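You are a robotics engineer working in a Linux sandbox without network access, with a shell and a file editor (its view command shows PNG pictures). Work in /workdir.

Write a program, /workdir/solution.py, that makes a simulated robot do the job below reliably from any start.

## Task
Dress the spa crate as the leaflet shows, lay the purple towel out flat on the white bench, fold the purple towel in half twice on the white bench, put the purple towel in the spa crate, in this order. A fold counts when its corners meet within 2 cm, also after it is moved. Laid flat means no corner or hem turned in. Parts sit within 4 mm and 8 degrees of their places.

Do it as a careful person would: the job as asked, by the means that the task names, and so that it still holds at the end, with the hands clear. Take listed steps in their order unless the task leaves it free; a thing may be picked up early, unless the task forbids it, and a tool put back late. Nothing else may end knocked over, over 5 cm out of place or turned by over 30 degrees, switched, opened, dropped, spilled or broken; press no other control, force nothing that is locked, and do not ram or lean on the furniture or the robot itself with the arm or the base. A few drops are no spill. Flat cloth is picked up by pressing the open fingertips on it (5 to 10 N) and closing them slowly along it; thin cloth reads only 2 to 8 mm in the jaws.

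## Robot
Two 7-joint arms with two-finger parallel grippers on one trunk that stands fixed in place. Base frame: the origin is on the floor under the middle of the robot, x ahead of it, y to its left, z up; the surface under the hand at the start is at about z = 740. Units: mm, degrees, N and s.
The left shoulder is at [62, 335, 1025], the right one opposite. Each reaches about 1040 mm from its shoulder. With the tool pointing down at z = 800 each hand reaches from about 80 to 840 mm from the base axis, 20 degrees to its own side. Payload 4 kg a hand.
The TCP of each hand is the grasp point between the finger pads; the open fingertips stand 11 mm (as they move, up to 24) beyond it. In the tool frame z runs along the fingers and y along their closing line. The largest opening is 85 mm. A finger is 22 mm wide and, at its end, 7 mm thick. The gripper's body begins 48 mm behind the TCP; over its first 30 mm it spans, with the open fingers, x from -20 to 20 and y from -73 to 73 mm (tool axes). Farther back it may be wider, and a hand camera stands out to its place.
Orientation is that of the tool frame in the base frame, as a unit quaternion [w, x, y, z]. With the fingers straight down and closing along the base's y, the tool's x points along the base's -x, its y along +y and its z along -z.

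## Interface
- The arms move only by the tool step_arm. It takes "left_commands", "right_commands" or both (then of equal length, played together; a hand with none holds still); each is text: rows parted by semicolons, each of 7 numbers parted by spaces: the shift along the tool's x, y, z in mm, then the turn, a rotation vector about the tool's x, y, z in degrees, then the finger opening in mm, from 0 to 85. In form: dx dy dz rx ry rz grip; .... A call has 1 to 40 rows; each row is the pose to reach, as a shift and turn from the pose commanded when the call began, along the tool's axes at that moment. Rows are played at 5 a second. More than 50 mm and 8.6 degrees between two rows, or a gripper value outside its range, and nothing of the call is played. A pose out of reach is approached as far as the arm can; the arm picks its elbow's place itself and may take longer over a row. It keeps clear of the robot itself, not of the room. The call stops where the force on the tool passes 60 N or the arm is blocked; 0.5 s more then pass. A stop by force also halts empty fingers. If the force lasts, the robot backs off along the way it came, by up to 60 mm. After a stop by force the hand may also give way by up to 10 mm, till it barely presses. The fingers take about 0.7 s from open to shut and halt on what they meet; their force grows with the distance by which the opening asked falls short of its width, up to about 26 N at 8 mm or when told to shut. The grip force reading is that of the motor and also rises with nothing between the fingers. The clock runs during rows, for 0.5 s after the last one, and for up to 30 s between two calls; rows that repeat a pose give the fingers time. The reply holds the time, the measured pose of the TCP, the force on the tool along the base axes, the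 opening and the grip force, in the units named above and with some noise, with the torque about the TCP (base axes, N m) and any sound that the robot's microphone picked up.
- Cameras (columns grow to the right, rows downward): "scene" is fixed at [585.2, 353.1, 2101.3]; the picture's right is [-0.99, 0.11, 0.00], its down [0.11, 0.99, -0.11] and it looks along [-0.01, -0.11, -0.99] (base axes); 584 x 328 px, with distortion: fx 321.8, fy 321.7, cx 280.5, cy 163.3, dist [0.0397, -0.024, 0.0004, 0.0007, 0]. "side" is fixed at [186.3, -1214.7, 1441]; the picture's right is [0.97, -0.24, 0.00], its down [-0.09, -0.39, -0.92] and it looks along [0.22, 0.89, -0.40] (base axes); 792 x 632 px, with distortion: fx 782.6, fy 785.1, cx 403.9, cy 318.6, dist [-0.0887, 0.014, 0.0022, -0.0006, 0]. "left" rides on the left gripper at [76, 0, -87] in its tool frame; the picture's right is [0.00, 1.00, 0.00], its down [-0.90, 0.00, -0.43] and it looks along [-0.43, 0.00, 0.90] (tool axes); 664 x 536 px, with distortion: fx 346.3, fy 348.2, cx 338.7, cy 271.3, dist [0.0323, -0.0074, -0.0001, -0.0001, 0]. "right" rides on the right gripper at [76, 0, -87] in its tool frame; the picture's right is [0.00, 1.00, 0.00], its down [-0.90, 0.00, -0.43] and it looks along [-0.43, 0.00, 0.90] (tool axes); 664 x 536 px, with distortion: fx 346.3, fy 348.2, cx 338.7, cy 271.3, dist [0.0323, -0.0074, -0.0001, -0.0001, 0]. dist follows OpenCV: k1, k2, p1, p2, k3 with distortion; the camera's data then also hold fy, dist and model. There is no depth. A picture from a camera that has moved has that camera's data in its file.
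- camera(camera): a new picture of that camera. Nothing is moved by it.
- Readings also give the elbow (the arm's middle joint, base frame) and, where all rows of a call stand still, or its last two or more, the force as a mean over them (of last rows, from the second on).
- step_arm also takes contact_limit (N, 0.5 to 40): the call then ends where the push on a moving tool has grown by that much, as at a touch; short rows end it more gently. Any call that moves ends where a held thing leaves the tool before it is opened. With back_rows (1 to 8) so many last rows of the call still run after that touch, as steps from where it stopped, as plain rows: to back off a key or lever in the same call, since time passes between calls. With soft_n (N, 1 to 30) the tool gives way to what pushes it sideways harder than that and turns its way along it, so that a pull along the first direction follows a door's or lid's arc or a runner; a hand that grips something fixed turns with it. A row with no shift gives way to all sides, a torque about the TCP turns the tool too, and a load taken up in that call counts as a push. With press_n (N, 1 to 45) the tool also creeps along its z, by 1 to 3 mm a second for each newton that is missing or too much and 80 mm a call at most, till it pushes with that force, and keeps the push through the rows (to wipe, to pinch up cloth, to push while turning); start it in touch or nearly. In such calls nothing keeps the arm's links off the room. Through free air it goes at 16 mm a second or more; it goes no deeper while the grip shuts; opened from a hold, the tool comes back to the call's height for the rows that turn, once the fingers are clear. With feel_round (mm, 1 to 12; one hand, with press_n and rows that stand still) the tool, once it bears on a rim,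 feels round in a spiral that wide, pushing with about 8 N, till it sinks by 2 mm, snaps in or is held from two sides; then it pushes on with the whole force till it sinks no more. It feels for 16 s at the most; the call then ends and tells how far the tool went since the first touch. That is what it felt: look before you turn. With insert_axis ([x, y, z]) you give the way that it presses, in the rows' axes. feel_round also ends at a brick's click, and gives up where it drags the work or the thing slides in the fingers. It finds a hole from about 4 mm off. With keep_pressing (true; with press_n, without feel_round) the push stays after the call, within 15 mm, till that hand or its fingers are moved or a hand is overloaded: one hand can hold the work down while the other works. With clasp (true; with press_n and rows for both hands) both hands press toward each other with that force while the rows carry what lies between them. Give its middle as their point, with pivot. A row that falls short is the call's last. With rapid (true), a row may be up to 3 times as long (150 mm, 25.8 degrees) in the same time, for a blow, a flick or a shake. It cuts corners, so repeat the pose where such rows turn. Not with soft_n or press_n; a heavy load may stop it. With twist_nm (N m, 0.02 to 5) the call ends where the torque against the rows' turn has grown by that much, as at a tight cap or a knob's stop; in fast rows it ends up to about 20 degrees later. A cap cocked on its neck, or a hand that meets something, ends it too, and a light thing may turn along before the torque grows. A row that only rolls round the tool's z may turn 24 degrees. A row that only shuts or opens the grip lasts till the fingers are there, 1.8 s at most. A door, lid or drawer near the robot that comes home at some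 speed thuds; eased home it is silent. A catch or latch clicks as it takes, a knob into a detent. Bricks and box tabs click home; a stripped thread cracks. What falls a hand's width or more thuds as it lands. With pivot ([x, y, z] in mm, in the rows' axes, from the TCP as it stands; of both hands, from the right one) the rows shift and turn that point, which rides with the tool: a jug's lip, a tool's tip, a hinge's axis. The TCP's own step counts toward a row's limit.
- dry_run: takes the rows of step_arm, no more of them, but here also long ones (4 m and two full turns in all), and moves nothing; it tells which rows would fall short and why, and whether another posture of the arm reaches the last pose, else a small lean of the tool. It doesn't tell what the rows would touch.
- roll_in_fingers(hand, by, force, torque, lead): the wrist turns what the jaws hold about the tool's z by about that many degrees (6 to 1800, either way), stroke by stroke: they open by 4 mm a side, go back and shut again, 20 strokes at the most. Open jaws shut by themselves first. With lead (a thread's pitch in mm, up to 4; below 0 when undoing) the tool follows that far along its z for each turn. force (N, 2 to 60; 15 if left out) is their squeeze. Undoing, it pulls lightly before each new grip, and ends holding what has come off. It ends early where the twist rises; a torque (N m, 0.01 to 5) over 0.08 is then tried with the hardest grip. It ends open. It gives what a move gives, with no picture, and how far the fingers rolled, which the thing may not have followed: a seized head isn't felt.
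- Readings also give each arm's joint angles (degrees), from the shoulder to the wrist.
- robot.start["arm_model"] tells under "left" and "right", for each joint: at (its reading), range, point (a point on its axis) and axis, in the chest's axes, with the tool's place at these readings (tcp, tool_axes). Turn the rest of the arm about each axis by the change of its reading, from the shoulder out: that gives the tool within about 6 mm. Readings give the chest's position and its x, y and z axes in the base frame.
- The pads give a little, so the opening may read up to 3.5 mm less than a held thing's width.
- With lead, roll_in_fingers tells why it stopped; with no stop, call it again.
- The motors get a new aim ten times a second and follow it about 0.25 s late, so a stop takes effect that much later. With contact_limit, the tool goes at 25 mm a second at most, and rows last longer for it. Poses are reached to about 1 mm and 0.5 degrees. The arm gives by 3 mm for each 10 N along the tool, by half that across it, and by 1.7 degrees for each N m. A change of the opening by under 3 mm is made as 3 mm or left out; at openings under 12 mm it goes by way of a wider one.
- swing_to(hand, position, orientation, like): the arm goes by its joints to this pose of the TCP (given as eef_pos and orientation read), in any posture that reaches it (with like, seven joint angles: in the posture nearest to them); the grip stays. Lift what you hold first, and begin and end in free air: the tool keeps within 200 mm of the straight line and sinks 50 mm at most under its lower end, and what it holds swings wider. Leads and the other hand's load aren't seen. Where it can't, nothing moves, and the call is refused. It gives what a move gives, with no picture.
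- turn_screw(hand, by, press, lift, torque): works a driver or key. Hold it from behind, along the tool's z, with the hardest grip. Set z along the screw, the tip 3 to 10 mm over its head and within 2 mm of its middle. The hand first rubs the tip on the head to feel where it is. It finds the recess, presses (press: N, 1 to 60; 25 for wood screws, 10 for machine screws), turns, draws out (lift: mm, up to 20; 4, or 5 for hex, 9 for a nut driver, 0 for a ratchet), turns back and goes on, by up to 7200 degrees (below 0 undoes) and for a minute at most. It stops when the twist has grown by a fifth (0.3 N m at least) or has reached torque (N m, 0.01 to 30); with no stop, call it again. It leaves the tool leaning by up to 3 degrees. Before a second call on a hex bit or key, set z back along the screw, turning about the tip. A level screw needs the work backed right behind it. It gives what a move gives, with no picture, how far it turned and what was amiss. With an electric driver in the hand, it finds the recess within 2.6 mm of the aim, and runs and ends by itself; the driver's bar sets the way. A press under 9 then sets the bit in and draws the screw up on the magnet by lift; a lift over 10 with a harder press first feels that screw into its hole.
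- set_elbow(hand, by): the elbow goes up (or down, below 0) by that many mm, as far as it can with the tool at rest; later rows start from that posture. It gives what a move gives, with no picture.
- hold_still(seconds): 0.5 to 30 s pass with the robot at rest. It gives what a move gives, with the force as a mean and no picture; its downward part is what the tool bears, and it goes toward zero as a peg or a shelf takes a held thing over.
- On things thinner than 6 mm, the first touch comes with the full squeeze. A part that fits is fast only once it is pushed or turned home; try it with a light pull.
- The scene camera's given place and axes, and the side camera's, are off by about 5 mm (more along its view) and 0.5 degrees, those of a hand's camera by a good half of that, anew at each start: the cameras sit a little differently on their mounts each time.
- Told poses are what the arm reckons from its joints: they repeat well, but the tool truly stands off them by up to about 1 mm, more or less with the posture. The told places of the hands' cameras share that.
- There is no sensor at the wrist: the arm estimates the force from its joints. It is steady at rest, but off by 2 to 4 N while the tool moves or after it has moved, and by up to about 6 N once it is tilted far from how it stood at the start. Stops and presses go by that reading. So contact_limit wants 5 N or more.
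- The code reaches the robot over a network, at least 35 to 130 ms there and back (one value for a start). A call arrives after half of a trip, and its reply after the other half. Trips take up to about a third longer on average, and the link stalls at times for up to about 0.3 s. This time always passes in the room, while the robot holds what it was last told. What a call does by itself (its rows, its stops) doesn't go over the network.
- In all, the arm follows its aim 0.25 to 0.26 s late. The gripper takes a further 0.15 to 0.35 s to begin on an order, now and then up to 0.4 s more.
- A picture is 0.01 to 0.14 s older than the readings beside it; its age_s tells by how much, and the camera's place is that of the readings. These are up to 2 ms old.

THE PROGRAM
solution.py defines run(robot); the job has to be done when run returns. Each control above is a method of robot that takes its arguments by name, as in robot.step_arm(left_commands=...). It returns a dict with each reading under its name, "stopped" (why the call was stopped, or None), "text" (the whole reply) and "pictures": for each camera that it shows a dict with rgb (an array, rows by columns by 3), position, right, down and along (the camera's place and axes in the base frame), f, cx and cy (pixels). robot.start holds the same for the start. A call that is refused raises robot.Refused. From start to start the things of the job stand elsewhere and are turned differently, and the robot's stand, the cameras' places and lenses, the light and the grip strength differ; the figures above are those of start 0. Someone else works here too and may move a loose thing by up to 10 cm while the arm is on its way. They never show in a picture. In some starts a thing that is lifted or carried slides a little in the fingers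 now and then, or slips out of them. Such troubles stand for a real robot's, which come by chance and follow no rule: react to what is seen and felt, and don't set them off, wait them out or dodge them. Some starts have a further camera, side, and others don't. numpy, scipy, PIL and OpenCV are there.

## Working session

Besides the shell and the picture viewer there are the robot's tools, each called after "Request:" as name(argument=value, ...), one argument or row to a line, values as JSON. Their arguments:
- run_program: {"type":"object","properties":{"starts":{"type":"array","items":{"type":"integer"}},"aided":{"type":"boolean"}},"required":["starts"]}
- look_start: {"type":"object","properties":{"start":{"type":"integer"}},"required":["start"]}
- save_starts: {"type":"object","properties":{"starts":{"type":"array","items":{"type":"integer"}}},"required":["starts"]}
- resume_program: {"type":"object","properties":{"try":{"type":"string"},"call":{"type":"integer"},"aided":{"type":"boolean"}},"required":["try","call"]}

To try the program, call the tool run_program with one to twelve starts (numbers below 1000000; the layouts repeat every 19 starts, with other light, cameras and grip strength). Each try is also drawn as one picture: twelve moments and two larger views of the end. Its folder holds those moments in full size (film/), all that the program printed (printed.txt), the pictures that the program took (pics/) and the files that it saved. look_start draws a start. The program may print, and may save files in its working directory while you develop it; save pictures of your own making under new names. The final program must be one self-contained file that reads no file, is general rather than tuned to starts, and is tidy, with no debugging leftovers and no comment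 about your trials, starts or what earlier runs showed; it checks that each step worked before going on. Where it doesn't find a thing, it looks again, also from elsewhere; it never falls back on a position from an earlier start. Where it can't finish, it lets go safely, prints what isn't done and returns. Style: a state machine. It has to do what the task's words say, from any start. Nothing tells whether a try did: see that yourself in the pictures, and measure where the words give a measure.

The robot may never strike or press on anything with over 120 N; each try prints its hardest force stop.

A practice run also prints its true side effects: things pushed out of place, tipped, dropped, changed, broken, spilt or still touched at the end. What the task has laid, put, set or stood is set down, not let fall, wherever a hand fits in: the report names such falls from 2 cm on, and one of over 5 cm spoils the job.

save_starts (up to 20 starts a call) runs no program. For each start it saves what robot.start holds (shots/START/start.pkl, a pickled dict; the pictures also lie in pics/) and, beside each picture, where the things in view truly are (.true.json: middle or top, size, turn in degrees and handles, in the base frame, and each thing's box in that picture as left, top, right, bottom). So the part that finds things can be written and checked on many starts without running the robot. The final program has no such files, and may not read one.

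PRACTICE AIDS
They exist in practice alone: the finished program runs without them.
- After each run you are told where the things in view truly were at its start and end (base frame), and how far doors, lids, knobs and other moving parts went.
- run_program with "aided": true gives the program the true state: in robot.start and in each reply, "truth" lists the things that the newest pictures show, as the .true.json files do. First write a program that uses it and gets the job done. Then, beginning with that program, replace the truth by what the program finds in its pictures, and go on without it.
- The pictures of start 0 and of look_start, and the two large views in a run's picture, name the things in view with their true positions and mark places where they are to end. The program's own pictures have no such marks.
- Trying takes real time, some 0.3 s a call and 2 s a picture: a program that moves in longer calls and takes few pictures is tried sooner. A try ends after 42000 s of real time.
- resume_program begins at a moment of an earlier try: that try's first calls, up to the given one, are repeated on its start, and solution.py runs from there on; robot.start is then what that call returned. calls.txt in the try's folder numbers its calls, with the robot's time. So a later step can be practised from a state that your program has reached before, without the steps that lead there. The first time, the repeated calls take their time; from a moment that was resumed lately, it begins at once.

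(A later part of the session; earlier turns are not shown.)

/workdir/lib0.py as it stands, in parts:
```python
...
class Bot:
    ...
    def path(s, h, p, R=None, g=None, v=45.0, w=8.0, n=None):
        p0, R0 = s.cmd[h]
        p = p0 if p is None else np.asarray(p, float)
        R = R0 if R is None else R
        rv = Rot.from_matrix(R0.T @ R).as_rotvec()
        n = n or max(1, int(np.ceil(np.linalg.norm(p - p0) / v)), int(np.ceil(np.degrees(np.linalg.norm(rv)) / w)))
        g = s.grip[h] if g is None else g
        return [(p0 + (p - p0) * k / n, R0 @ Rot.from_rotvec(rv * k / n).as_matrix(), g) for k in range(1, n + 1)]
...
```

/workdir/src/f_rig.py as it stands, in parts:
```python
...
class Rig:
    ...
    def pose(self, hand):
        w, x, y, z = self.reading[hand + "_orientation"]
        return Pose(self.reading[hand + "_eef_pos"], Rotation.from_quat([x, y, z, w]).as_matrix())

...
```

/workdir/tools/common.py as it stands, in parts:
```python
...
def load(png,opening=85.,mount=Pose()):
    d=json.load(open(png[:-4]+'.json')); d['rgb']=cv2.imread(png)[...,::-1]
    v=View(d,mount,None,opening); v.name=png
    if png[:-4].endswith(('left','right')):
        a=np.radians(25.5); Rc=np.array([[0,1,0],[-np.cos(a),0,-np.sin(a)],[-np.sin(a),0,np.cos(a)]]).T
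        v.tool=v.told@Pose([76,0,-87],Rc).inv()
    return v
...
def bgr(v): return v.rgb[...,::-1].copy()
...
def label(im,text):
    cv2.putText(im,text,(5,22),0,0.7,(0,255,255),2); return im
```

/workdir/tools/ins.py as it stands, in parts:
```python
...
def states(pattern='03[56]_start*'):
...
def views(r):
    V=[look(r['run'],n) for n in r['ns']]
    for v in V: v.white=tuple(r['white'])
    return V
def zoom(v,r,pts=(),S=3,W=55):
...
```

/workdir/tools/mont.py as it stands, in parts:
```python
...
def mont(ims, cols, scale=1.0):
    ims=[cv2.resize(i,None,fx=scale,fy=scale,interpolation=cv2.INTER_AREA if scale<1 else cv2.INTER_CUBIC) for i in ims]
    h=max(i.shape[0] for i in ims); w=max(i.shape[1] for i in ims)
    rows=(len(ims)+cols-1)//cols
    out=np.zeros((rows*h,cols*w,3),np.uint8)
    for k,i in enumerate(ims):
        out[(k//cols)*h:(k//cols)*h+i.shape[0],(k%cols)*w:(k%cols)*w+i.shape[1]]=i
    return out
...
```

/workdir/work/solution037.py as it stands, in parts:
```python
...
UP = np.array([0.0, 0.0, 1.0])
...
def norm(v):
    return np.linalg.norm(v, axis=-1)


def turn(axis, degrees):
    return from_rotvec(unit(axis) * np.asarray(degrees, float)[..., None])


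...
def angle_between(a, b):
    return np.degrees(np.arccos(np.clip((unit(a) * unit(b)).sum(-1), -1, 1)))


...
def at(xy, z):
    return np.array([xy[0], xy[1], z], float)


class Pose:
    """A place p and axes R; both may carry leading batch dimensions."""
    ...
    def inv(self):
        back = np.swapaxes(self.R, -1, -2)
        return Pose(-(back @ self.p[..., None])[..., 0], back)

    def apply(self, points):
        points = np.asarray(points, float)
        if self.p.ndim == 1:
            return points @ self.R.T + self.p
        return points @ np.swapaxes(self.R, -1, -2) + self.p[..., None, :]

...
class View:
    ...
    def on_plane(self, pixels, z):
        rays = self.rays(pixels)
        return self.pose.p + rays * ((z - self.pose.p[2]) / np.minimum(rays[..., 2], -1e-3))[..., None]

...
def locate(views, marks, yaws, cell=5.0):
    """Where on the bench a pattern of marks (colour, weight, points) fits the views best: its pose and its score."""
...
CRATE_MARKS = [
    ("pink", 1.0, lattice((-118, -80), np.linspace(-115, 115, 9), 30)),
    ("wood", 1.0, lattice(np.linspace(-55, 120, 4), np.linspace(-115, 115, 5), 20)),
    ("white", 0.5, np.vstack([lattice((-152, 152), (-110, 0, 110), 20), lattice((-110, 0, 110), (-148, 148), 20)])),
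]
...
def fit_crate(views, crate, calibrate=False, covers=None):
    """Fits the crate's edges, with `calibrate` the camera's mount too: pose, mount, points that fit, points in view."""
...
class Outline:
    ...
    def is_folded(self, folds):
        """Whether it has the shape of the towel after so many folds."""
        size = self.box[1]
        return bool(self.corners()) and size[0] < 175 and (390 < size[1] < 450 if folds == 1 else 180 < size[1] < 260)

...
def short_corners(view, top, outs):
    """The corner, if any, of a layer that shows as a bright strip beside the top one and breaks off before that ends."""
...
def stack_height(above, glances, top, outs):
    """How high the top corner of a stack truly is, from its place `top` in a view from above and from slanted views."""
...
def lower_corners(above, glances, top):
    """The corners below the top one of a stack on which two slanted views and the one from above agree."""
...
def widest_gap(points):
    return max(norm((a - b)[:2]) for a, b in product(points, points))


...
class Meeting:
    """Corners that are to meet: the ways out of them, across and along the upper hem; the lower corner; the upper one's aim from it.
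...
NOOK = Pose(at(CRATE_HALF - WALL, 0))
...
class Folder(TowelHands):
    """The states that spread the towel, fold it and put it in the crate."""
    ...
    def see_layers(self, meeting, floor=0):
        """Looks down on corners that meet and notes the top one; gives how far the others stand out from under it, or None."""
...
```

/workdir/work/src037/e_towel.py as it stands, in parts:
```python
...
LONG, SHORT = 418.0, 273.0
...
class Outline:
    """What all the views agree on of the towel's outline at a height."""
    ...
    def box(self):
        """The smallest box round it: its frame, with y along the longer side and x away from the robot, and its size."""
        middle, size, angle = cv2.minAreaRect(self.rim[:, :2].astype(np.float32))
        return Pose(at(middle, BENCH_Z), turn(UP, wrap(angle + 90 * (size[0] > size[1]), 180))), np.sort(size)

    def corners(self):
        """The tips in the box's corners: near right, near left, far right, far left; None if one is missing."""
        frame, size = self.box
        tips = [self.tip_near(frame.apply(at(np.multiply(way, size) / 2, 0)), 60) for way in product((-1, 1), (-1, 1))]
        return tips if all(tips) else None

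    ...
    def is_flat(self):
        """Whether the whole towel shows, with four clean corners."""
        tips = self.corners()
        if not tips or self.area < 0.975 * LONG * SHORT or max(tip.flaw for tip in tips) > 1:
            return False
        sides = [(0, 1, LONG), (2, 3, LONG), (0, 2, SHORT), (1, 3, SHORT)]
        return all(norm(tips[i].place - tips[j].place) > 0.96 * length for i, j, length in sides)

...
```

```bash
cd /workdir && cat > tools/j1.py <<'EOF'
exec(open('/workdir/tools/ins.py').read())
C={507:[[315,78,749],[330,85,754],[309,80,754],[311,85,776]],
509:[[449,51,755],[449,49,748],[427,50,772],[437,41,748]],
510:[[390,83,752],[391,87,761],[407,84,748],[408,81,753]],
511:[[495,164,759],[504,166,767],[495,161,748],[491,155,752]],
512:[[737,232,759],[738,226,765],[742,226,748],[729,237,751]],
513:[[348,195,753],[341,192,748],[347,197,764],[338,191,760]],
514:[[397,178,758],[402,178,764],[400,178,748],[395,171,753]],
515:[[587,-1,760],[586,1,766],[577,-10,748],[589,-8,756]],
516:[[560,174,748],[565,171,754],[563,161,760],[564,172,765]],
517:[[585,-21,765],[592,-15,759],[576,-24,755],[591,-27,748]],
518:[[463,-2,767],[470,-12,760],[467,-6,755],[461,-13,748]]}
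K={507:(438,106,150),509:(542,126,170),510:(514,131,161),511:(593,73,89),512:(647,137,0),513:(465,142,110),514:(498,94,95),515:(525,109,-107),516:(649,78,90),517:(497,68,-88),518:(537,100,-169)}
out={}
for s in C:
    P=sorted(glob.glob('/workdir/runs/037_start%d/pics/*_left.png'%s),key=lambda f:int(os.path.basename(f).split('_')[0]))
    V=[load(f) for f in P[2:5]]; white=load(P[1]).white
    for v in V: v.white=white
    crate,score=locate(V[-1:],CRATE_MARKS,np.arange(0.,360,4)); crate,mount,ag,sh=fit_crate(V,crate,calibrate=True)
    k=np.array(C[s],float); k=k[np.argsort(k[:,2])]
    L=[load(f,85.,mount) for f in P[-16:]]
    for v in L: v.white=white
    aim=[norm(v.on_plane(v.centre,757)[:2]-k.mean(0)[:2]) for v in L]; sl=[angle_between(v.pose.R[:,2],-UP) for v in L]; d=[norm(v.pose.p-k.mean(0)) for v in L]
    print(s,ag,sh,[(int(a),int(b),int(c)) for a,b,c in zip(aim,sl,d)][4:])
    out[s]=dict(k=k,crate=Pose((*K[s][:2],740),turn(UP,K[s][2])),files=P[-16:],mount=(mount.p,mount.R),white=white)
    out[s]['crate']=(out[s]['crate'].p,out[s]['crate'].R)
pickle.dump(out,open('/workdir/work/ends037.pkl','wb'))
EOF
time python3 tools/j1.py; grep -n "def plan_glance" -A14 src/e_plan.py
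```

```text
507 683 699 [(153, 25, 379), (72, 13, 263), (32, 26, 403), (79, 24, 547), (98, 24, 511), (57, 13, 264), (59, 23, 222), (58, 18, 222), (82, 43, 219), (333, 49, 261), (307, 49, 292), (137, 49, 452)]
509 670 713 [(507, 59, 437), (217, 25, 355), (68, 14, 263), (218, 25, 353), (254, 22, 501), (210, 4, 526), (66, 13, 264), (59, 23, 219), (73, 31, 228), (73, 35, 229), (327, 49, 259), (296, 49, 299)]
510 667 708 [(221, 25, 354), (60, 13, 263), (219, 25, 353), (243, 22, 497), (203, 4, 521), (61, 13, 263), (57, 23, 219), (65, 31, 223), (65, 35, 223), (339, 49, 261), (301, 49, 310), (266, 46, 282)]
511 681 701 [(322, 29, 457), (201, 25, 372), (60, 13, 268), (37, 25, 410), (33, 22, 533), (51, 1, 500), (71, 13, 269), (13, 38, 221), (58, 31, 223), (60, 34, 224), (321, 48, 274), (272, 49, 336)]
512 738 764 [(195, 4, 490), (166, 20, 363), (66, 13, 266), (220, 20, 368), (259, 20, 510), (225, 1, 542), (70, 13, 266), (52, 24, 222), (52, 25, 221), (46, 13, 219), (318, 49, 293), (218, 49, 385)]
513 672 708 [(243, 25, 459), (202, 25, 367), (63, 14, 263), (37, 25, 404), (13, 20, 532), (22, 24, 533), (58, 13, 262), (49, 25, 216), (50, 27, 218), (54, 29, 220), (341, 50, 260), (307, 49, 300)]
514 652 674 [(250, 25, 460), (201, 26, 364), (69, 13, 260), (28, 25, 398), (38, 22, 520), (30, 24, 528), (73, 13, 260), (49, 23, 212), (50, 32, 213), (52, 35, 213), (346, 49, 262), (248, 49, 365)]
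515 672 702 [(188, 25, 470), (106, 25, 387), (59, 13, 255), (46, 25, 398), (80, 20, 536), (168, 5, 522), (60, 13, 258), (55, 23, 212), (59, 31, 212), (60, 34, 211), (319, 49, 269), (150, 48, 426)]
516 664 697 [(332, 32, 431), (194, 19, 354), (72, 14, 260), (195, 20, 354), (205, 22, 495), (155, 4, 503), (71, 13, 260), (77, 47, 216), (56, 32, 217), (59, 34, 216), (336, 49, 263), (280, 49, 336)]
517 686 701 [(193, 25, 362), (70, 13, 258), (215, 24, 352), (251, 21, 513), (240, 22, 513), (61, 13, 261), (57, 23, 216), (57, 24, 216), (61, 35, 215), (331, 49, 261), (248, 49, 347), (99, 49, 449)]
518 691 735 [(109, 24, 385), (66, 13, 255), (36, 25, 396), (6, 21, 525), (57, 3, 491), (66, 13, 255), (50, 23, 207), (57, 31, 209), (61, 34, 212), (326, 49, 270), (199, 49, 393), (149, 49, 442)]
265:def plan_glance(arm, scene, target, toward, slant, near):
266-    """A pose that shows the target from close by, looking toward that bearing, and as low as allowed: at that slant at most."""
267-    less, aside, roll, dip = np.array(list(product((0, 7, 14, 22), (-10, 0, 10), np.arange(0.0, 360, 15), (8, 23, 38)))).T
268-    sights = tool_axes(toward + aside, slant - less)
269-    axes = sights @ turn(UP, roll) @ turn((0, 1, 0), dip)
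270-    tools = Pose(target - 215 * sights[..., 2] - axes @ CAMERA_PLACE, axes)
271-    floor = Solid.span(Pose(), (0, -1000, 0), (1000, 1000, BENCH_Z + 45))
272-    merit = 2 * np.minimum(arm.ease(tools), 18) + 5 * np.minimum(clearance(tools, 85, [floor, *scene.solids()]), 20)
273-    merit -= less + 0.5 * np.abs(aside) + 0.15 * angle_between(axes[..., 2], -UP) + 0.04 * angle_between(axes[..., 0], near.R[:, 0])
274-    return tools[merit.argmax()]
real	0m10.392s
user	0m9.122s
sys	0m0.451s
```

```bash
cd /workdir && cat > tools/j2.py <<'EOF'
exec(open('/workdir/tools/ins.py').read())
def ends():
    E=pickle.load(open('/workdir/work/ends037.pkl','rb')); out=[]
    for s,e in E.items():
        L=[load(f,85.,Pose(*e['mount'])) for f in e['files']]
        for v in L: v.white=e['white']
        d=np.array([norm(v.pose.p-e['k'].mean(0)) for v in L]); i=max(j for j in range(len(L)-3) if d[j+1:j+4].max()<235)
        crate=Pose(*e['crate']); nook=crate@NOOK; k=e['k']
        out.append(dict(run=str(s),word='end',k=k,floor=5,outs=nook.R.T[1::-1],under=nook.apply((-37,-33,0)),V=L[i:i+4],gap=max(norm((a-b)[:2]) for a in k for b in k)))
    return out
def recorded():
    out=[]
    for i,r in enumerate(states()):
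        if r['word'] in ('bench-v','crate-v'): continue
        V=views(r); r['V']=[V[0]]+[v for v,w in zip(V[1:],r['ways']) if w in (0,45,90)]
        r['under']=np.array(r['under']) if not r['floor'] else (Pose(r['crate'][:3],turn(UP,r['crate'][3]))@NOOK).apply((-37,-33,0))
        r['run']=str(i); out.append(r)
    return out
def measure(r):
    job=Folder.__new__(Folder); job.folds=2; job.view=lambda *a:r['V'][0]; m=Meeting(r['outs'],r['under'])
    proud=job.see_layers(m,r['floor'])
    if proud is None or len(r['V'])<4: return None
    top=m.top+(r['floor']+22)*UP; above,G=r['V'][0],r['V'][1:]
    return dict(top=top,proud=proud,others=m.others,height=stack_height(above,G,top,m.outs)-top[2]+22,lower=lower_corners(above,G,top),short=short_corners(G[-1],top,m.outs))
if __name__=='__main__':
    ims=[]
    for r in ends():
        m=measure(r); L=lambda P:[tuple(np.round([*((p-m['top'])@r['outs'].T),p[2]-745]).astype(int).tolist()) for p in P]
        print(r['run'],'gap %.1f'%r['gap'],'true',L(r['k']),'\n     h %.1f'%m['height'],'proud',m['proud'].round(),'others',[p[:2] for p in L(m['others'])],'lower',L(m['lower']),'short',L(m['short']),'est %.1f'%widest_gap([m['top'],*m['others'],*m['lower'],*m['short']]))
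        if r['run'] in ('507','509','510','517'): ims+=[label(zoom(v,r),r['run']) for v in r['V']]
    cv2.imwrite('/workdir/work/a.png',mont(ims,4,1.0))
EOF
python3 tools/j2.py
```

```text
507 gap 21.6 true [(4, -5, 4), (-10, -15, 9), (5, 1, 9), (-1, 1, 31)] 
     h 32.4 proud [12.  1.] others [(5, 2)] lower [(6, 2, 12), (5, 2, 12), (5, 2, 10)] short [] est 6.2
509 gap 22.0 true [(-4, -23, 3), (6, -12, 3), (-6, -22, 10), (-1, -1, 27)] 
     h 30.9 proud [5. 1.] others [(7, -14)] lower [(7, -14, 1)] short [] est 15.9
510 gap 18.1 true [(-9, -14, 3), (-2, 2, 7), (-6, -16, 8), (-6, 2, 16)] 
     h 21.3 proud [5. 1.] others [(-2, 4)] lower [(-2, 3, 10), (-2, 3, 9), (-2, 2, 8)] short [] est 4.1
511 gap 17.0 true [(9, -5, 3), (12, -11, 7), (9, -2, 14), (0, 0, 22)] 
     h 25.5 proud [13. -2.] others [(10, -1), (15, -11)] lower [(9, -4, 5), (8, -4, 2), (14, -11, 9), (7, -6, 2)] short [] est 18.7
512 gap 17.0 true [(-5, 7, 3), (6, -6, 6), (1, 2, 14), (-5, 3, 20)] 
     h 32.7 proud [ 9. -0.] others [(5, -9)] lower [(5, -8, 7), (-6, -2, 7)] short [] est 13.4
513 gap 10.8 true [(10, -4, 3), (2, -4, 8), (13, -4, 15), (2, -2, 19)] 
     h 23.6 proud [11. -1.] others [(11, -3)] lower [(10, -5, 2), (-3, -1, 14), (9, -6, 1)] short [(13, -3, 22)] est 15.2
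514 gap 9.9 true [(1, 1, 3), (7, -5, 8), (4, 1, 13), (-1, 1, 19)] 
     h 24.0 proud [7. 0.] others [(5, 2)] lower [(2, 1, 3), (1, 1, 2), (1, -1, 0)] short [] est 5.1
515 gap 14.2 true [(-3, 14, 3), (7, 8, 11), (3, 2, 15), (2, 0, 21)] 
     h 23.3 proud [ 5. 11.] others [(6, 8)] lower [] short [] est 10.0
516 gap 13.3 true [(5, 2, 3), (0, -1, 9), (2, -11, 15), (1, 0, 20)] 
     h 22.8 proud [ 3. -1.] others [(4, 1)] lower [(3, 1, 2)] short [] est 4.6
517 gap 18.4 true [(5, 6, 3), (-10, 3, 10), (6, -6, 14), (-1, 0, 20)] 
     h 24.3 proud [7. 5.] others [(6, 7)] lower [(5, 7, 3), (5, 7, 4), (5, 7, 4)] short [(6, -3, 22)] est 10.2
518 gap 12.2 true [(11, 3, 3), (6, -4, 10), (12, -6, 15), (1, -1, 22)] 
     h 26.1 proud [11.  2.] others [(11, 4)] lower [(11, 3, 3), (12, 3, 4)] short [(14, -6, 22)] est 14.8
```

View /workdir/work/a.png

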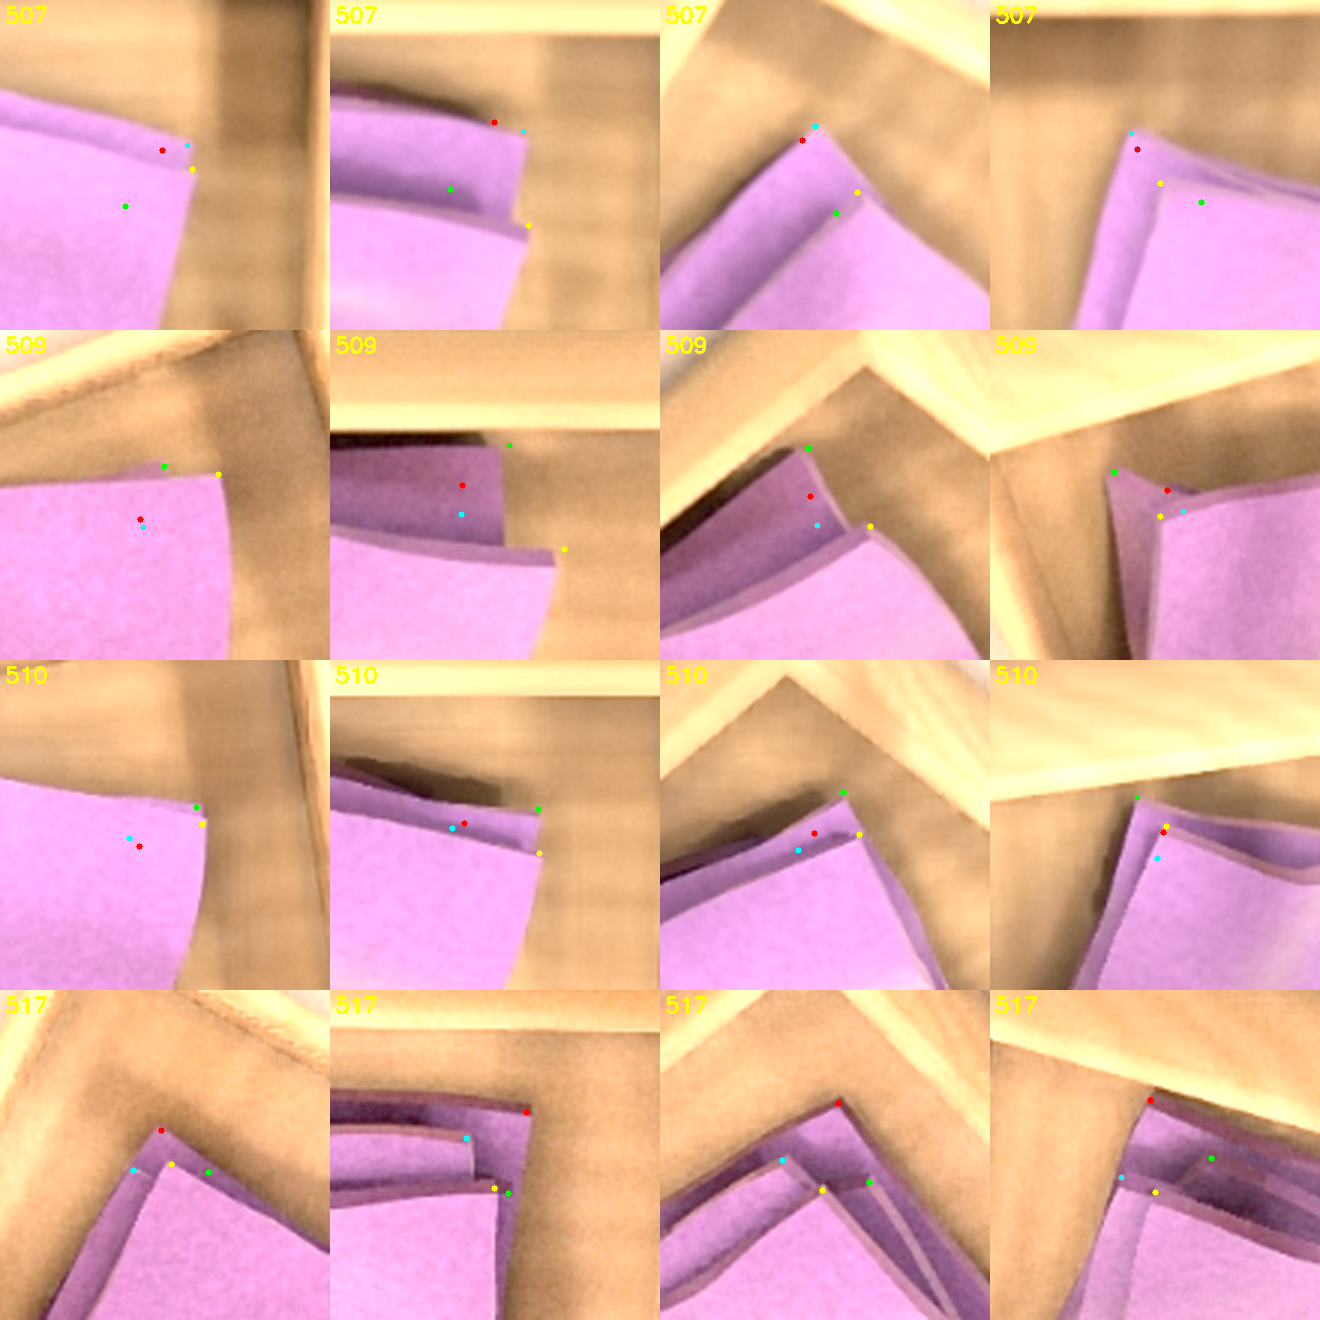

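```bash
cd /workdir && cat > tools/j3.py <<'EOF'
__name__='x'
exec(open('/workdir/tools/j2.py').read())
T=[]
for r in recorded()+ends():
    m=measure(r)
    if m is None: continue
    est=max(widest_gap([m['top'],*m['others'],*m['lower'],*m['short']]),*m['proud'])
    T.append(dict(run=r['run'],word=r['word'],gap=r['gap'],est=est,z=r['k'][:,2].max()-740-r['floor'],k=r['k'],outs=r['outs'],floor=r['floor'],**m))
pickle.dump(T,open('/workdir/work/table.pkl','wb'))
for crate in (1,0):
    print('crate' if crate else 'bench')
    for t in sorted(T,key=lambda t:t['height']):
        if bool(t['floor'])==crate and t['est']<=20:
            L=lambda P:' '.join('%d,%d,%d'%tuple(np.round([*((p-t['top'])@t['outs'].T),p[2]-740-t['floor']])) for p in P)
            if crate: print('%3s%s h%.1f z%d est%2.0f gap%2.0f%s | %s | %s'%(t['run'],t['word'][0],t['height'],t['z'],t['est'],t['gap'],'*' if t['gap']>=20 else ' ',L(t['k']),L(t['lower'][:3])))
            else: print('%.1f/%.0f%s'%(t['height'],t['gap'],'*' if t['gap']>=20 else ''),end=' ')
EOF
python3 tools/j3.py
```

```text
bash:  7644 Killed                     python3 tools/j3.py
```

```bash
cd /workdir && python3 - <<'EOF'
s=open('tools/j2.py').read()
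s=s.replace("def recorded():\n    out=[]\n","def recorded():\n").replace("r['run']=str(i); out.append(r)\n    return out","r['run']=str(i); yield r; r['V']=None")
open('tools/j2.py','w').write(s)
s=open('tools/j3.py').read().replace("for r in recorded()+ends():","from itertools import chain\nfor r in chain(recorded(),ends()):")
open('tools/j3.py','w').write(s)
EOF
time python3 tools/j3.py
```

```text
crate
108p h15.2 z10 est17 gap160* | -127,-99,3 3,-21,3 8,-14,9 -2,-1,10 | 0,0,11 10,-14,7 0,0,12
 85p h15.8 z14 est16 gap23* | -17,5,4 1,2,3 3,-5,9 0,1,14 | 0,1,2
 61p h16.2 z10 est 2 gap25* | -21,-13,3 -4,-26,3 -4,-14,3 -2,-1,10 | -1,-1,10 -1,-1,10 -1,-1,10
 59l h19.9 z18 est10 gap19  | -13,-11,5 -4,-19,3 -3,-11,8 -2,-1,18 | 1,-10,11 -1,0,18
  5l h20.6 z16 est13 gap17  | -16,5,4 -11,6,9 -2,1,10 -1,-2,16 | -12,6,8 -2,1,10 -2,1,10
 11p h20.6 z14 est20 gap22* | 5,2,3 7,0,9 12,-17,14 -1,1,14 | 7,1,5 5,1,3 4,-2,1
510e h21.3 z16 est 5 gap18  | -9,-14,3 -2,2,7 -6,-16,8 -6,2,16 | -2,3,10 -2,3,9 -2,2,8
 44l h22.0 z18 est13 gap 8  | -9,3,3 -7,6,9 -7,4,15 -2,1,18 | -8,2,2 -1,-6,12
  6p h22.0 z17 est18 gap17  | -15,7,3 -9,5,7 0,0,10 -1,-3,17 | -17,6,0 -1,-1,9 -10,6,7
 93p h22.6 z18 est12 gap18  | 9,-5,3 10,-16,9 10,-9,14 -1,-1,18 | 8,-5,3 9,-6,4
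114p h22.7 z19 est 9 gap 8  | 5,-5,3 6,-7,9 5,-5,14 0,-2,19 | 6,-4,4 1,-1,18
516e h22.8 z20 est 5 gap13  | 5,2,3 0,-1,9 2,-11,15 1,0,20 | 3,1,2
 22p h22.9 z20 est13 gap14  | 4,2,3 11,-5,8 9,1,14 -1,2,20 | 12,-4,12 10,-4,8 10,-9,4
 87p h22.9 z19 est12 gap13  | 11,-5,3 6,1,7 7,2,13 0,1,19 | 
 33p h23.2 z20 est16 gap17  | 13,5,3 -1,11,9 10,-2,14 0,0,20 | 13,5,3 12,5,2 12,5,2
515e h23.3 z21 est11 gap14  | -3,14,3 7,8,11 3,2,15 2,0,21 | 
513e h23.6 z19 est15 gap11  | 10,-4,3 2,-4,8 13,-4,15 2,-2,19 | 10,-5,2 -3,-1,14 9,-6,1
 75p h23.6 z20 est13 gap13  | 8,1,3 9,-7,9 11,-2,15 -1,1,20 | 9,1,4
514e h24.0 z19 est 7 gap10  | 1,1,3 7,-5,8 4,1,13 -1,1,19 | 2,1,3 1,1,2 1,-1,0
 82p h24.0 z21 est13 gap13  | 1,5,3 11,-1,6 10,2,13 -1,3,21 | 10,-3,5 -1,3,2 11,-3,7
 56p h24.0 z21 est16 gap19  | 6,-4,3 15,-11,9 13,-5,15 0,0,21 | 0,0,19 13,-5,11
 66p h24.0 z20 est19 gap17  | 9,14,3 17,7,7 17,2,14 1,1,20 | 16,7,9 15,7,7 14,2,3
 74l h24.1 z20 est13 gap12  | 7,-1,3 4,-8,9 12,-1,14 0,-1,20 | 9,1,9 9,-1,6
 45p h24.2 z20 est 5 gap 5  | -2,-1,3 0,1,9 -2,0,15 2,-3,20 | -4,-3,-1 -3,-3,0 -2,-1,2
517e h24.3 z20 est10 gap18  | 5,6,3 -10,3,10 6,-6,14 -1,0,20 | 5,7,3 5,7,4 5,7,4
 19p h24.9 z20 est17 gap14  | 6,-7,3 5,-13,9 8,-12,14 -1,-1,20 | 6,-7,2 7,-8,4 7,-6,5
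 51p h25.0 z22 est16 gap14  | 4,7,3 12,3,7 10,-5,16 1,1,22 | 3,8,3 10,2,5 3,8,3
 89p h25.3 z23 est17 gap15  | 8,4,3 6,11,9 14,-1,14 1,0,23 | 3,11,7 7,2,5 4,11,8
 98p h25.3 z21 est19 gap10  | -1,-5,3 5,-9,9 0,0,14 -1,-2,21 | -1,-6,2
511e h25.5 z22 est19 gap17  | 9,-5,3 12,-11,7 9,-2,14 0,0,22 | 9,-4,5 8,-4,2 14,-11,9
 18l h25.8 z21 est13 gap13  | 5,-5,3 2,-10,9 8,-8,13 -2,0,21 | 5,-5,6 5,-6,5
518e h26.1 z22 est15 gap12  | 11,3,3 6,-4,10 12,-6,15 1,-1,22 | 11,3,3 12,3,4
106p h27.0 z21 est11 gap11  | 10,-5,6 3,-9,10 0,-1,15 -1,-4,21 | 8,-5,5 10,-4,5
 21l h27.5 z25 est12 gap10  | -8,9,5 -1,4,7 -2,8,14 -1,2,25 | -8,9,7
509e h30.9 z27 est16 gap22* | -4,-23,3 6,-12,3 -6,-22,10 -1,-1,27 | 7,-14,1
507e h32.4 z31 est12 gap22* | 4,-5,4 -10,-15,9 5,1,9 -1,1,31 | 6,2,12 5,2,12 5,2,10
512e h32.7 z20 est13 gap17  | -5,7,3 6,-6,6 1,2,14 -5,3,20 | 5,-8,7 -6,-2,7
103p h37.2 z34 est 4 gap10  | -3,-2,4 -2,0,13 0,-10,21 -1,-1,34 | -2,-2,4 -3,-2,3 -3,-3,3
 55l h38.3 z37 est16 gap24* | -12,-7,3 11,-11,8 11,-3,19 0,0,37 | 9,-13,5 8,-4,13 8,-13,4
 14l h38.6 z35 est13 gap22* | 2,-22,3 10,-5,5 8,-4,13 -2,0,35 | 11,-7,6 11,-7,7 11,-6,7
bench
22.0/12 23.0/9 23.1/9 23.5/9 23.5/9 23.7/18 23.9/12 24.1/9 24.1/11 24.1/11 24.1/13 24.2/17 24.3/9 24.4/9 24.4/10 24.4/11 24.4/13 24.5/7 24.6/9 24.8/13 24.9/14 25.0/11 25.1/8 25.5/13 25.7/11 25.7/12 26.1/12 27.1/15 27.3/16 27.7/18 27.7/15 28.0/13 28.3/15 29.1/13 29.3/17 30.5/18 31.0/9 33.8/14 36.2/16 real	1m1.788s
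user	0m59.553s
sys	0m1.686s
```

```bash
cd /workdir && sed -n 8,160p src/e_towel.py && cat > tools/j4.py <<'EOF'
exec(open('/workdir/tools/ins.py').read())
s=int(sys.argv[1]); num=lambda f:int(os.path.basename(f).split('_')[0])
P=sorted(glob.glob('/workdir/runs/037_start%d/pics/*_left.png'%s),key=num)
V=[load(f) for f in P[2:5]]; white=load(P[1]).white
for v in V: v.white=white
crate,score=locate(V[-1:],CRATE_MARKS,np.arange(0.,360,4)); crate,mount,ag,sh=fit_crate(V,crate,calibrate=True)
prev=None; ims=[]
for f in P:
    if num(f)<int(sys.argv[2]): continue
    v=load(f,85.,mount); v.white=white
    high=v.pose.p[2]>1180
    if high and prev is not None and num(f)-num(prev.name)<=4:
        o=Outline([prev,v])
        if o.area: print(num(f),'a%.3f'%(o.area/LONG/SHORT),o.box[1].round(),o.box[0].p[:2].round(),'yaw %d'%o.box[0].yaw,'whole',o.whole,'flat',o.is_flat(),['%d/%.1f'%(t.angle,t.flaw) for t in o.corners() if t]); ims.append(label(bgr(v),str(num(f))))
    prev=v if high else None
cv2.imwrite('/workdir/work/a.png',mont(ims[-16:],4,0.5))
EOF
python3 tools/j4.py 508 380
```

```text
BITE, INSET = 37.0, 24.0


@dataclass
class Tip:
    """A corner of an outline: its place, the ways in which the outline leaves it, and how much of its point is missing."""
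    place: np.ndarray
    arms: np.ndarray
    blunt: float

    @property
    def angle(self):
        return angle_between(*self.arms)

    @property
    def inward(self):
        return unit(self.arms.sum(0))

    @property
    def flaw(self):
        """Below 1 for the clean right angle of a corner that lies flat."""
        return max(abs(self.angle - 90) / 20, self.blunt / 7)

    def arm(self, way):
        return self.arms[np.argmax(self.arms @ way)]


class Outline:
    """What all the views agree on of the towel's outline at a height."""

    def __init__(self, views, z=CLOTH_Z):
        self.views, self.area, self.tips, self.whole = views, 0.0, [], False
        coarse = Grid((150, -450), (1000, 820), 5.0)
        mask, _ = self.draw(coarse, views, z)
        if mask.sum() < 20:
            return
        grid = Grid(coarse.xy[mask].min(0) - 20, coarse.xy[mask].max(0) + 20, 1.0)
        mask, seen = self.draw(grid, views, z)
        self.grid, self.depth = grid, ndimage.distance_transform_edt(mask) - ndimage.distance_transform_edt(~mask)
        rim = max(cv2.findContours(mask.astype(np.uint8), cv2.RETR_EXTERNAL, cv2.CHAIN_APPROX_NONE)[0], key=len)[:, 0, ::-1]
        length = np.cumsum(norm(rim - np.roll(rim, 1, 0)))
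        marks = np.arange(0.0, length[-1])
        cut = np.interp(marks, length, ndimage.binary_dilation(~seen, iterations=4)[tuple(rim.T)]) > 0
        rim = grid.place(np.stack([np.interp(marks, length, column) for column in rim.T], -1))
        self.rim = np.column_stack([rim, np.full(len(rim), BENCH_Z)])
        self.area, self.middle, self.whole = float(mask.sum()), at(grid.xy[mask].mean(0), BENCH_Z), cut.mean() < 0.004
        self.seen_rim, self.unseen = self.rim[~cut], self.middle if self.whole else self.rim[cut].mean(0)
        ahead, behind = (np.roll(self.rim, k, 0) - self.rim for k in (-28, 28))
        angle = angle_between(ahead, behind)
        angle[sample(mask, grid.index(self.rim + (ahead + behind) / 4)[:, ::-1]) < 0.5] = 180
        sharpest = (angle < 135) & (angle == ndimage.minimum_filter1d(angle, 45, mode="wrap"))
        sharpest &= ~ndimage.maximum_filter1d(cut, 50, mode="wrap")
        self.tips = [self.tip_at(k) for k in np.flatnonzero(sharpest & ~np.roll(sharpest, 1))]

    @staticmethod
    def draw(grid, views, z):
        shown = np.array([grid.draw(view, ~view.hidden, z) > 0.9 for view in views])
        purple = np.array([grid.draw(view, view.mask("purple"), z) > 0.5 for view in views])
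        return largest(ndimage.binary_opening((purple | ~shown).all(0) & shown.any(0))), shown.any(0)

    def tip_at(self, index):
        middles, arms = [], []
        for side in (1, -1):
            points = self.rim[(index + side * np.arange(7, 40)) % len(self.rim)]
            way = np.linalg.svd(points - points.mean(0))[2][0]
            middles.append(points.mean(0))
            arms.append(way * np.sign(way @ (points[-1] - points[0])))
        along = np.linalg.lstsq(np.array([arms[0], -arms[1]]).T, middles[1] - middles[0], rcond=None)[0][0]
        point = middles[0] + along * arms[0]
        blunt = norm(self.rim - point).min()
        return Tip(point if blunt < 4 else self.rim[index], np.array(arms), blunt)

    def mismatch(self, view, place):
        """The share of the surroundings of a place in which a later view shows otherwise."""
        grid = Grid(place[:2] - 45, place[:2] + 45, 2.0)
        depth = sample(self.depth, self.grid.index(grid.xy)[..., ::-1], -20)
        clear = (grid.draw(view, ~view.hidden, CLOTH_Z) > 0.9) & ((depth > 6) | (depth < -14))
        wrong = (grid.draw(view, view.mask("purple"), CLOTH_Z) > 0.5) != (depth > 0)
        return max(wrong[part].sum() / (part.sum() + 30) for part in (clear & (depth > 0), clear & (depth < 0)))

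    def tip_near(self, place, within):
        tip = min(self.tips, key=lambda tip: norm((tip.place - place)[:2]), default=None)
        return tip if tip and norm((tip.place - place)[:2]) < within else None

    def square_corner(self, near, outs, within):
        """Where the two edges meet that face in the two ways `outs`, also if layers make the corner stepped; or None."""
        local = (self.seen_rim - near) @ np.transpose(outs) if self.area else np.zeros((0, 2))
        local = local[np.abs(local).max(1) < within + 40]
        if len(local) < 40:
            return None
        back = local[local.sum(1).argmax()] - local
        edges = [local[(np.abs(back[:, 1 - k] - 22) < 14) & (back[:, k] < 7), k] for k in (0, 1)]
        if min(map(len, edges)) < 8:
            return None
        shift = np.array([np.percentile(edge, 65) for edge in edges])
        return at(near + shift @ outs, BENCH_Z) if norm(shift) < within else None

    @cached_property
    def box(self):
        """The smallest box round it: its frame, with y along the longer side and x away from the robot, and its size."""
        middle, size, angle = cv2.minAreaRect(self.rim[:, :2].astype(np.float32))
        return Pose(at(middle, BENCH_Z), turn(UP, wrap(angle + 90 * (size[0] > size[1]), 180))), np.sort(size)

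    def corners(self):
        """The tips in the box's corners: near right, near left, far right, far left; None if one is missing."""
        frame, size = self.box
        tips = [self.tip_near(frame.apply(at(np.multiply(way, size) / 2, 0)), 60) for way in product((-1, 1), (-1, 1))]
        return tips if all(tips) else None

    def corner(self, ways):
        """The corner that lies in those ways (-1 or 1 each) along the box's x and y."""
        tip, outs = self.corners()[(ways[0] > 0) * 2 + (ways[1] > 0)], self.box[0].R.T[:2] * np.array(ways)[:, None]
        square = self.square_corner(tip.place, outs, 40)
        return tip.place if square is None else square

    def is_flat(self):
        """Whether the whole towel shows, with four clean corners."""
        tips = self.corners()
        if not tips or self.area < 0.975 * LONG * SHORT or max(tip.flaw for tip in tips) > 1:
            return False
        sides = [(0, 1, LONG), (2, 3, LONG), (0, 2, SHORT), (1, 3, SHORT)]
        return all(norm(tips[i].place - tips[j].place) > 0.96 * length for i, j, length in sides)

    def is_folded(self, folds):
        """Whether it has the shape of the towel after so many folds."""
        size = self.box[1]
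        return bool(self.corners()) and size[0] < 175 and (390 < size[1] < 450 if folds == 1 else 180 < size[1] < 260)

    def hem_hidden(self, start, end):
        """The share of the way between two tips along which no edge can be followed in the pictures."""
        way = unit(end - start)
        along, across = np.arange(25.0, norm(end - start) - 25, 2.5), np.arange(-44.0, 45)
        points = start + along[:, None, None] * way + across[:, None] * np.cross(UP, way) + 6 * UP
        strips = [sample(view.tones["light"], view.project(points)) for view in self.views]
        steps = np.max([np.abs(ndimage.gaussian_filter(strip, (1.5, 1), order=(0, 1))) for strip in strips], axis=0)
        missed = ends = np.where(np.abs(across) < 16, 0, np.inf)
        for row in steps:
            missed = ndimage.minimum_filter1d(missed, 3) + (row < 0.025)
        return (missed + ends).min() / len(steps)

    def long_edge(self):
        """The two tips most likely to be the ends of a long hem that lies on top, and the doubt about them (below 2: little)."""
        best = (None, np.inf)
        for pair in combinations(self.tips, 2):
            way = pair[1].place - pair[0].place
            if not LONG - 70 < norm(way) < LONG + 30:
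                continue
            ends = sorted(min(max(tip.flaw, angle_between(tip.arm(side * way), side * way) / 20), 2.2 + (tip.angle > 100))
                          for tip, side in zip(pair, (1, -1)))
            doubt = ends[0] + 0.4 * ends[1] + max(norm(way) - LONG - 6, (LONG - norm(way)) / 2.5, 0) / 12
            doubt += 6 * max(self.hem_hidden(pair[0].place, pair[1].place) - 0.05, 0)
            best = min(best, (pair, doubt), key=lambda option: option[1])
        return bestTraceback (most recent call last):
  File "/workdir/tools/j4.py", line 14, in <module>
    if o.area: print(num(f),'a%.3f'%(o.area/LONG/SHORT),o.box[1].round(),o.box[0].p[:2].round(),'yaw %d'%o.box[0].yaw,'whole',o.whole,'flat',o.is_flat(),['%d/%.1f'%(t.angle,t.flaw) for t in o.corners() if t]); ims.append(label(bgr(v),str(num(f))))
                                                                                                                                                                                              ~~~~~~~~~^^
TypeError: 'NoneType' object is not iterable
```

View /workdir/work/a.png

```text
The path /workdir/work/a.png does not exist. Please provide a valid path.
```

```bash
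cd /workdir && sed -i 's/for t in o.corners() if t\]/for t in o.corners() or ()]/' tools/j4.py && python3 tools/j4.py 508 380
```

```text
388 a0.725 [273. 425.] [335. 497.] yaw 19 whole True flat False []
411 a0.996 [286. 420.] [431. 548.] yaw 0 whole True flat True ['91/0.3', '90/0.2', '94/0.4', '92/0.3']
487 a0.501 [147. 418.] [478. 560.] yaw 11 whole True flat False ['87/0.4', '88/0.4', '89/0.5', '93/0.2']
514 a0.374 [138. 428.] [345. 453.] yaw -4 whole True flat False ['106/0.8', '94/0.2', '104/0.7', '111/1.1']
540 a0.354 [135. 419.] [353. 451.] yaw -5 whole True flat False ['82/0.8', '85/0.4', '88/0.5', '96/0.3']
572 a0.388 [143. 439.] [345. 463.] yaw -4 whole True flat False []
603 a0.811 [277. 420.] [355. 454.] yaw -16 whole True flat False []
624 a1.021 [282. 423.] [422. 545.] yaw 0 whole True flat True ['90/0.2', '95/0.3', '93/0.3', '93/0.4']
674 a0.500 [156. 427.] [495. 546.] yaw -5 whole True flat False ['82/0.6', '89/0.3', '87/0.5', '93/0.4']
697 a0.271 [156. 218.] [505. 533.] yaw -7 whole True flat False ['92/0.7', '81/0.4', '83/0.5', '100/0.5']
732 a0.575 [228. 403.] [361. 526.] yaw -49 whole True flat False []
754 a0.989 [287. 419.] [437. 530.] yaw -3 whole True flat True ['84/0.5', '87/0.3', '93/0.4', '90/0.3']
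851 a0.510 [144. 427.] [501. 531.] yaw -5 whole True flat False ['81/0.4', '81/0.9', '115/1.3', '89/1.0']
877 a0.719 [275. 426.] [340. 505.] yaw 17 whole True flat False []
```

View /workdir/work/a.png

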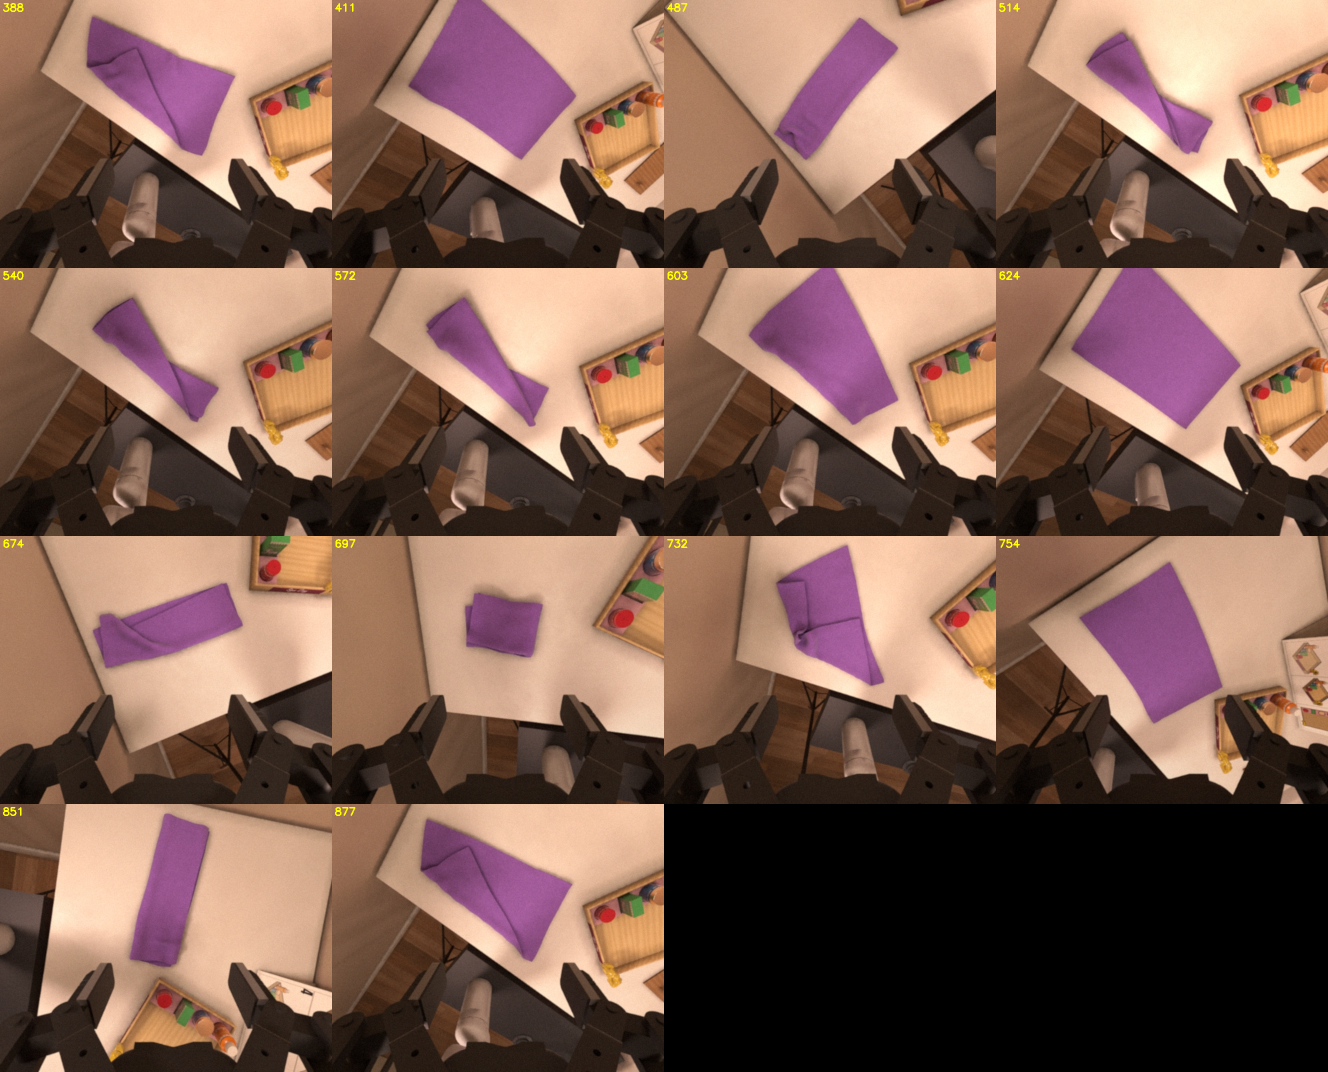

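```bash
cd /workdir && cat > tools/j5.py <<'EOF'
exec(open('/workdir/tools/ins.py').read())
K={507:(438,106,150),508:(577,109,-113),509:(542,126,170),510:(514,131,161),511:(593,73,89),512:(647,137,0),513:(465,142,110),514:(498,94,95),515:(525,109,-107),516:(649,78,90),517:(497,68,-88),518:(537,100,-169)}
num=lambda f:int(os.path.basename(f).split('_')[0]); REC=[]
for s in map(int,sys.argv[1:]):
    P=sorted(glob.glob('/workdir/runs/037_start%d/pics/*_left.png'%s),key=num)
    V=[load(f) for f in P[2:5]]; white=load(P[1]).white
    for v in V: v.white=white
    crate,score=locate(V[-1:],CRATE_MARKS,np.arange(0.,360,4)); crate,mount,ag,sh=fit_crate(V,crate,calibrate=True)
    crate=Pose((*K[s][:2],740),turn(UP,K[s][2])); nook=crate@NOOK
    J=[json.load(open(f[:-4]+'.json')) for f in P]; Z=np.array([j['position'][2] for j in J]); A=np.array([angle_between(np.array(j['along']),-UP) for j in J]); N=np.array([num(f) for f in P])
    def get(i): v=load(P[i],85.,mount); v.white=white; return v
    ev=[]
    for i in range(8,len(P)):
        pos=np.array(J[i]['position'])
        if 990<Z[i]<1030 and A[i]<16 and norm((pos-nook.apply((-37,-33,0)))[:2])<30:
            if Z[i-1]<1170: continue
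            glanced=i+3<len(P) and N[i+3]-N[i]<=14 and Z[i+1:i+4].max()<990
            r=dict(run='%d/%d'%(s,N[i]),floor=5,outs=nook.R.T[1::-1],under=nook.apply((-37,-33,0)),files=P[i:i+1+3*glanced],mount=(mount.p,mount.R),white=white); REC.append(r)
            ev.append('C3' if glanced else 'C0')
        elif 990<Z[i]<1030 and A[i]<16 and pos[1]>280:
            v=get(i); o=Outline([v],760)
            if not o.area: continue
            if o.box[1][1]<250 and o.box[1][0]<185 and o.whole:
                glanced=i+3<len(P) and N[i+3]-N[i]<=14 and Z[i+1:i+4].max()<990; ev.append('B3' if glanced else 'B0')
                f=o.box[0]; REC.append(dict(run='%d/%d'%(s,N[i]),floor=0,outs=f.R.T[1::-1],under=at(pos,740),files=P[i:i+1+3*glanced],mount=(mount.p,mount.R),white=white))
            elif o.box[1][0]<185: ev.append('s')
        elif Z[i]>1180 and Z[i-1]>1180 and N[i]-N[i-1]<=4 and N[i]>150:
            o=Outline([get(i-1),get(i)])
            if not o.area or not o.whole: continue
            inside=(np.abs(crate.inv().apply(o.middle)[:2])<135).all()
            ev.append('[%s]'%('n' if o.is_folded(2) and o.box[1][0]<165 else 'x%dx%d'%tuple(o.box[1])) if inside else ' F' if o.is_flat() else '2' if o.is_folded(2) else '1' if o.is_folded(1) and o.area>0.46*LONG*SHORT else '.')
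    print(s,''.join(ev),flush=True)
pickle.dump(REC,open('/workdir/work/funnel%s.pkl'%sys.argv[1],'wb'))
EOF
(python3 tools/j5.py 507 508 509 510 511 512 > work/f1.txt 2>&1 &) ; time python3 tools/j5.py 513 514 515 516 517 518; sleep 5; cat work/f1.txt
```

```text
513 ......... Fsssss1B02.1..... Fsss1B322.... Fs1B32[n]C3....... Fsssss1B0211 Fssss1B322...... Fsss1B02... Fssss1B32[n]C3
514 ..... Fsss1B322111...sssss1B32[n]C3..... Fssssss1..ssssss1B32[n]C3.....sssss1B32[n]C0......ssssss1..ssss1B32[n]C3
515 .. Fsssssss1B02.. Fsss1B02....2........ Fsssssss1. Fss1B02....... Fssssss1B02. Fssssss1B02... Fsssss1B02.. Fssss1. Fssssss1.... Fs1B32[n]C3
516 ... Fss1B32..... Fss1B32[n]C0... Fss1B32[n]C3
517 ... Fs1B02. Fsssss1B02.. Fss1B32[n]C0.. Fss1B02.... Fssssssssss111.. Fsss1B32[n]C32.. Fssssss1B322.. Fss1B32[n]C3
518 2... Fsss1B02..... Fsssss1B02.. Fssssss1B02. Fssss11.. Fssssss1.... Fssss1B32[n]C3
507 ........ Fssssss1B02.... Fsssss1B02. Fsss1B32[n]C0...... Fsssssss1B02.. Fsss1B32[n]C3.... Fsss1B32[n]C3..2.. Fssssss1B02.. Fsssss1B32[n]C3
508 .. F1. F1.... Fs1B32. Fsssssssss1.
509 ... Fss1.... Fssss1B32[n]C0.... Fssss1B32....... Fsssss1B32[x181x217]... Fssssss1B32[x182x213]2.... Fsss1B32[x177x211]2. Fssssss1B32[n]C3
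510 .. Fssss1B32[n]C3
511 2........ Fs1B32[n]C3..... Fss1B02... Fs1B32[n]C0... Fss1B32[n]C32... Fsssss1B32. Fsss1B02... Fssss1B02... Fss1B32. Fssss1B02... Fsss1B32[n]C3... Fsss1B32[n]C3... Fs1B32[n]C3
512 ....... Fsssss1B02....... Fsssss1B32.. Fssss1B02........ Fs1B02..... Fsss1B32[n]C3
real	1m29.146s
user	1m15.845s
sys	0m3.981s
```

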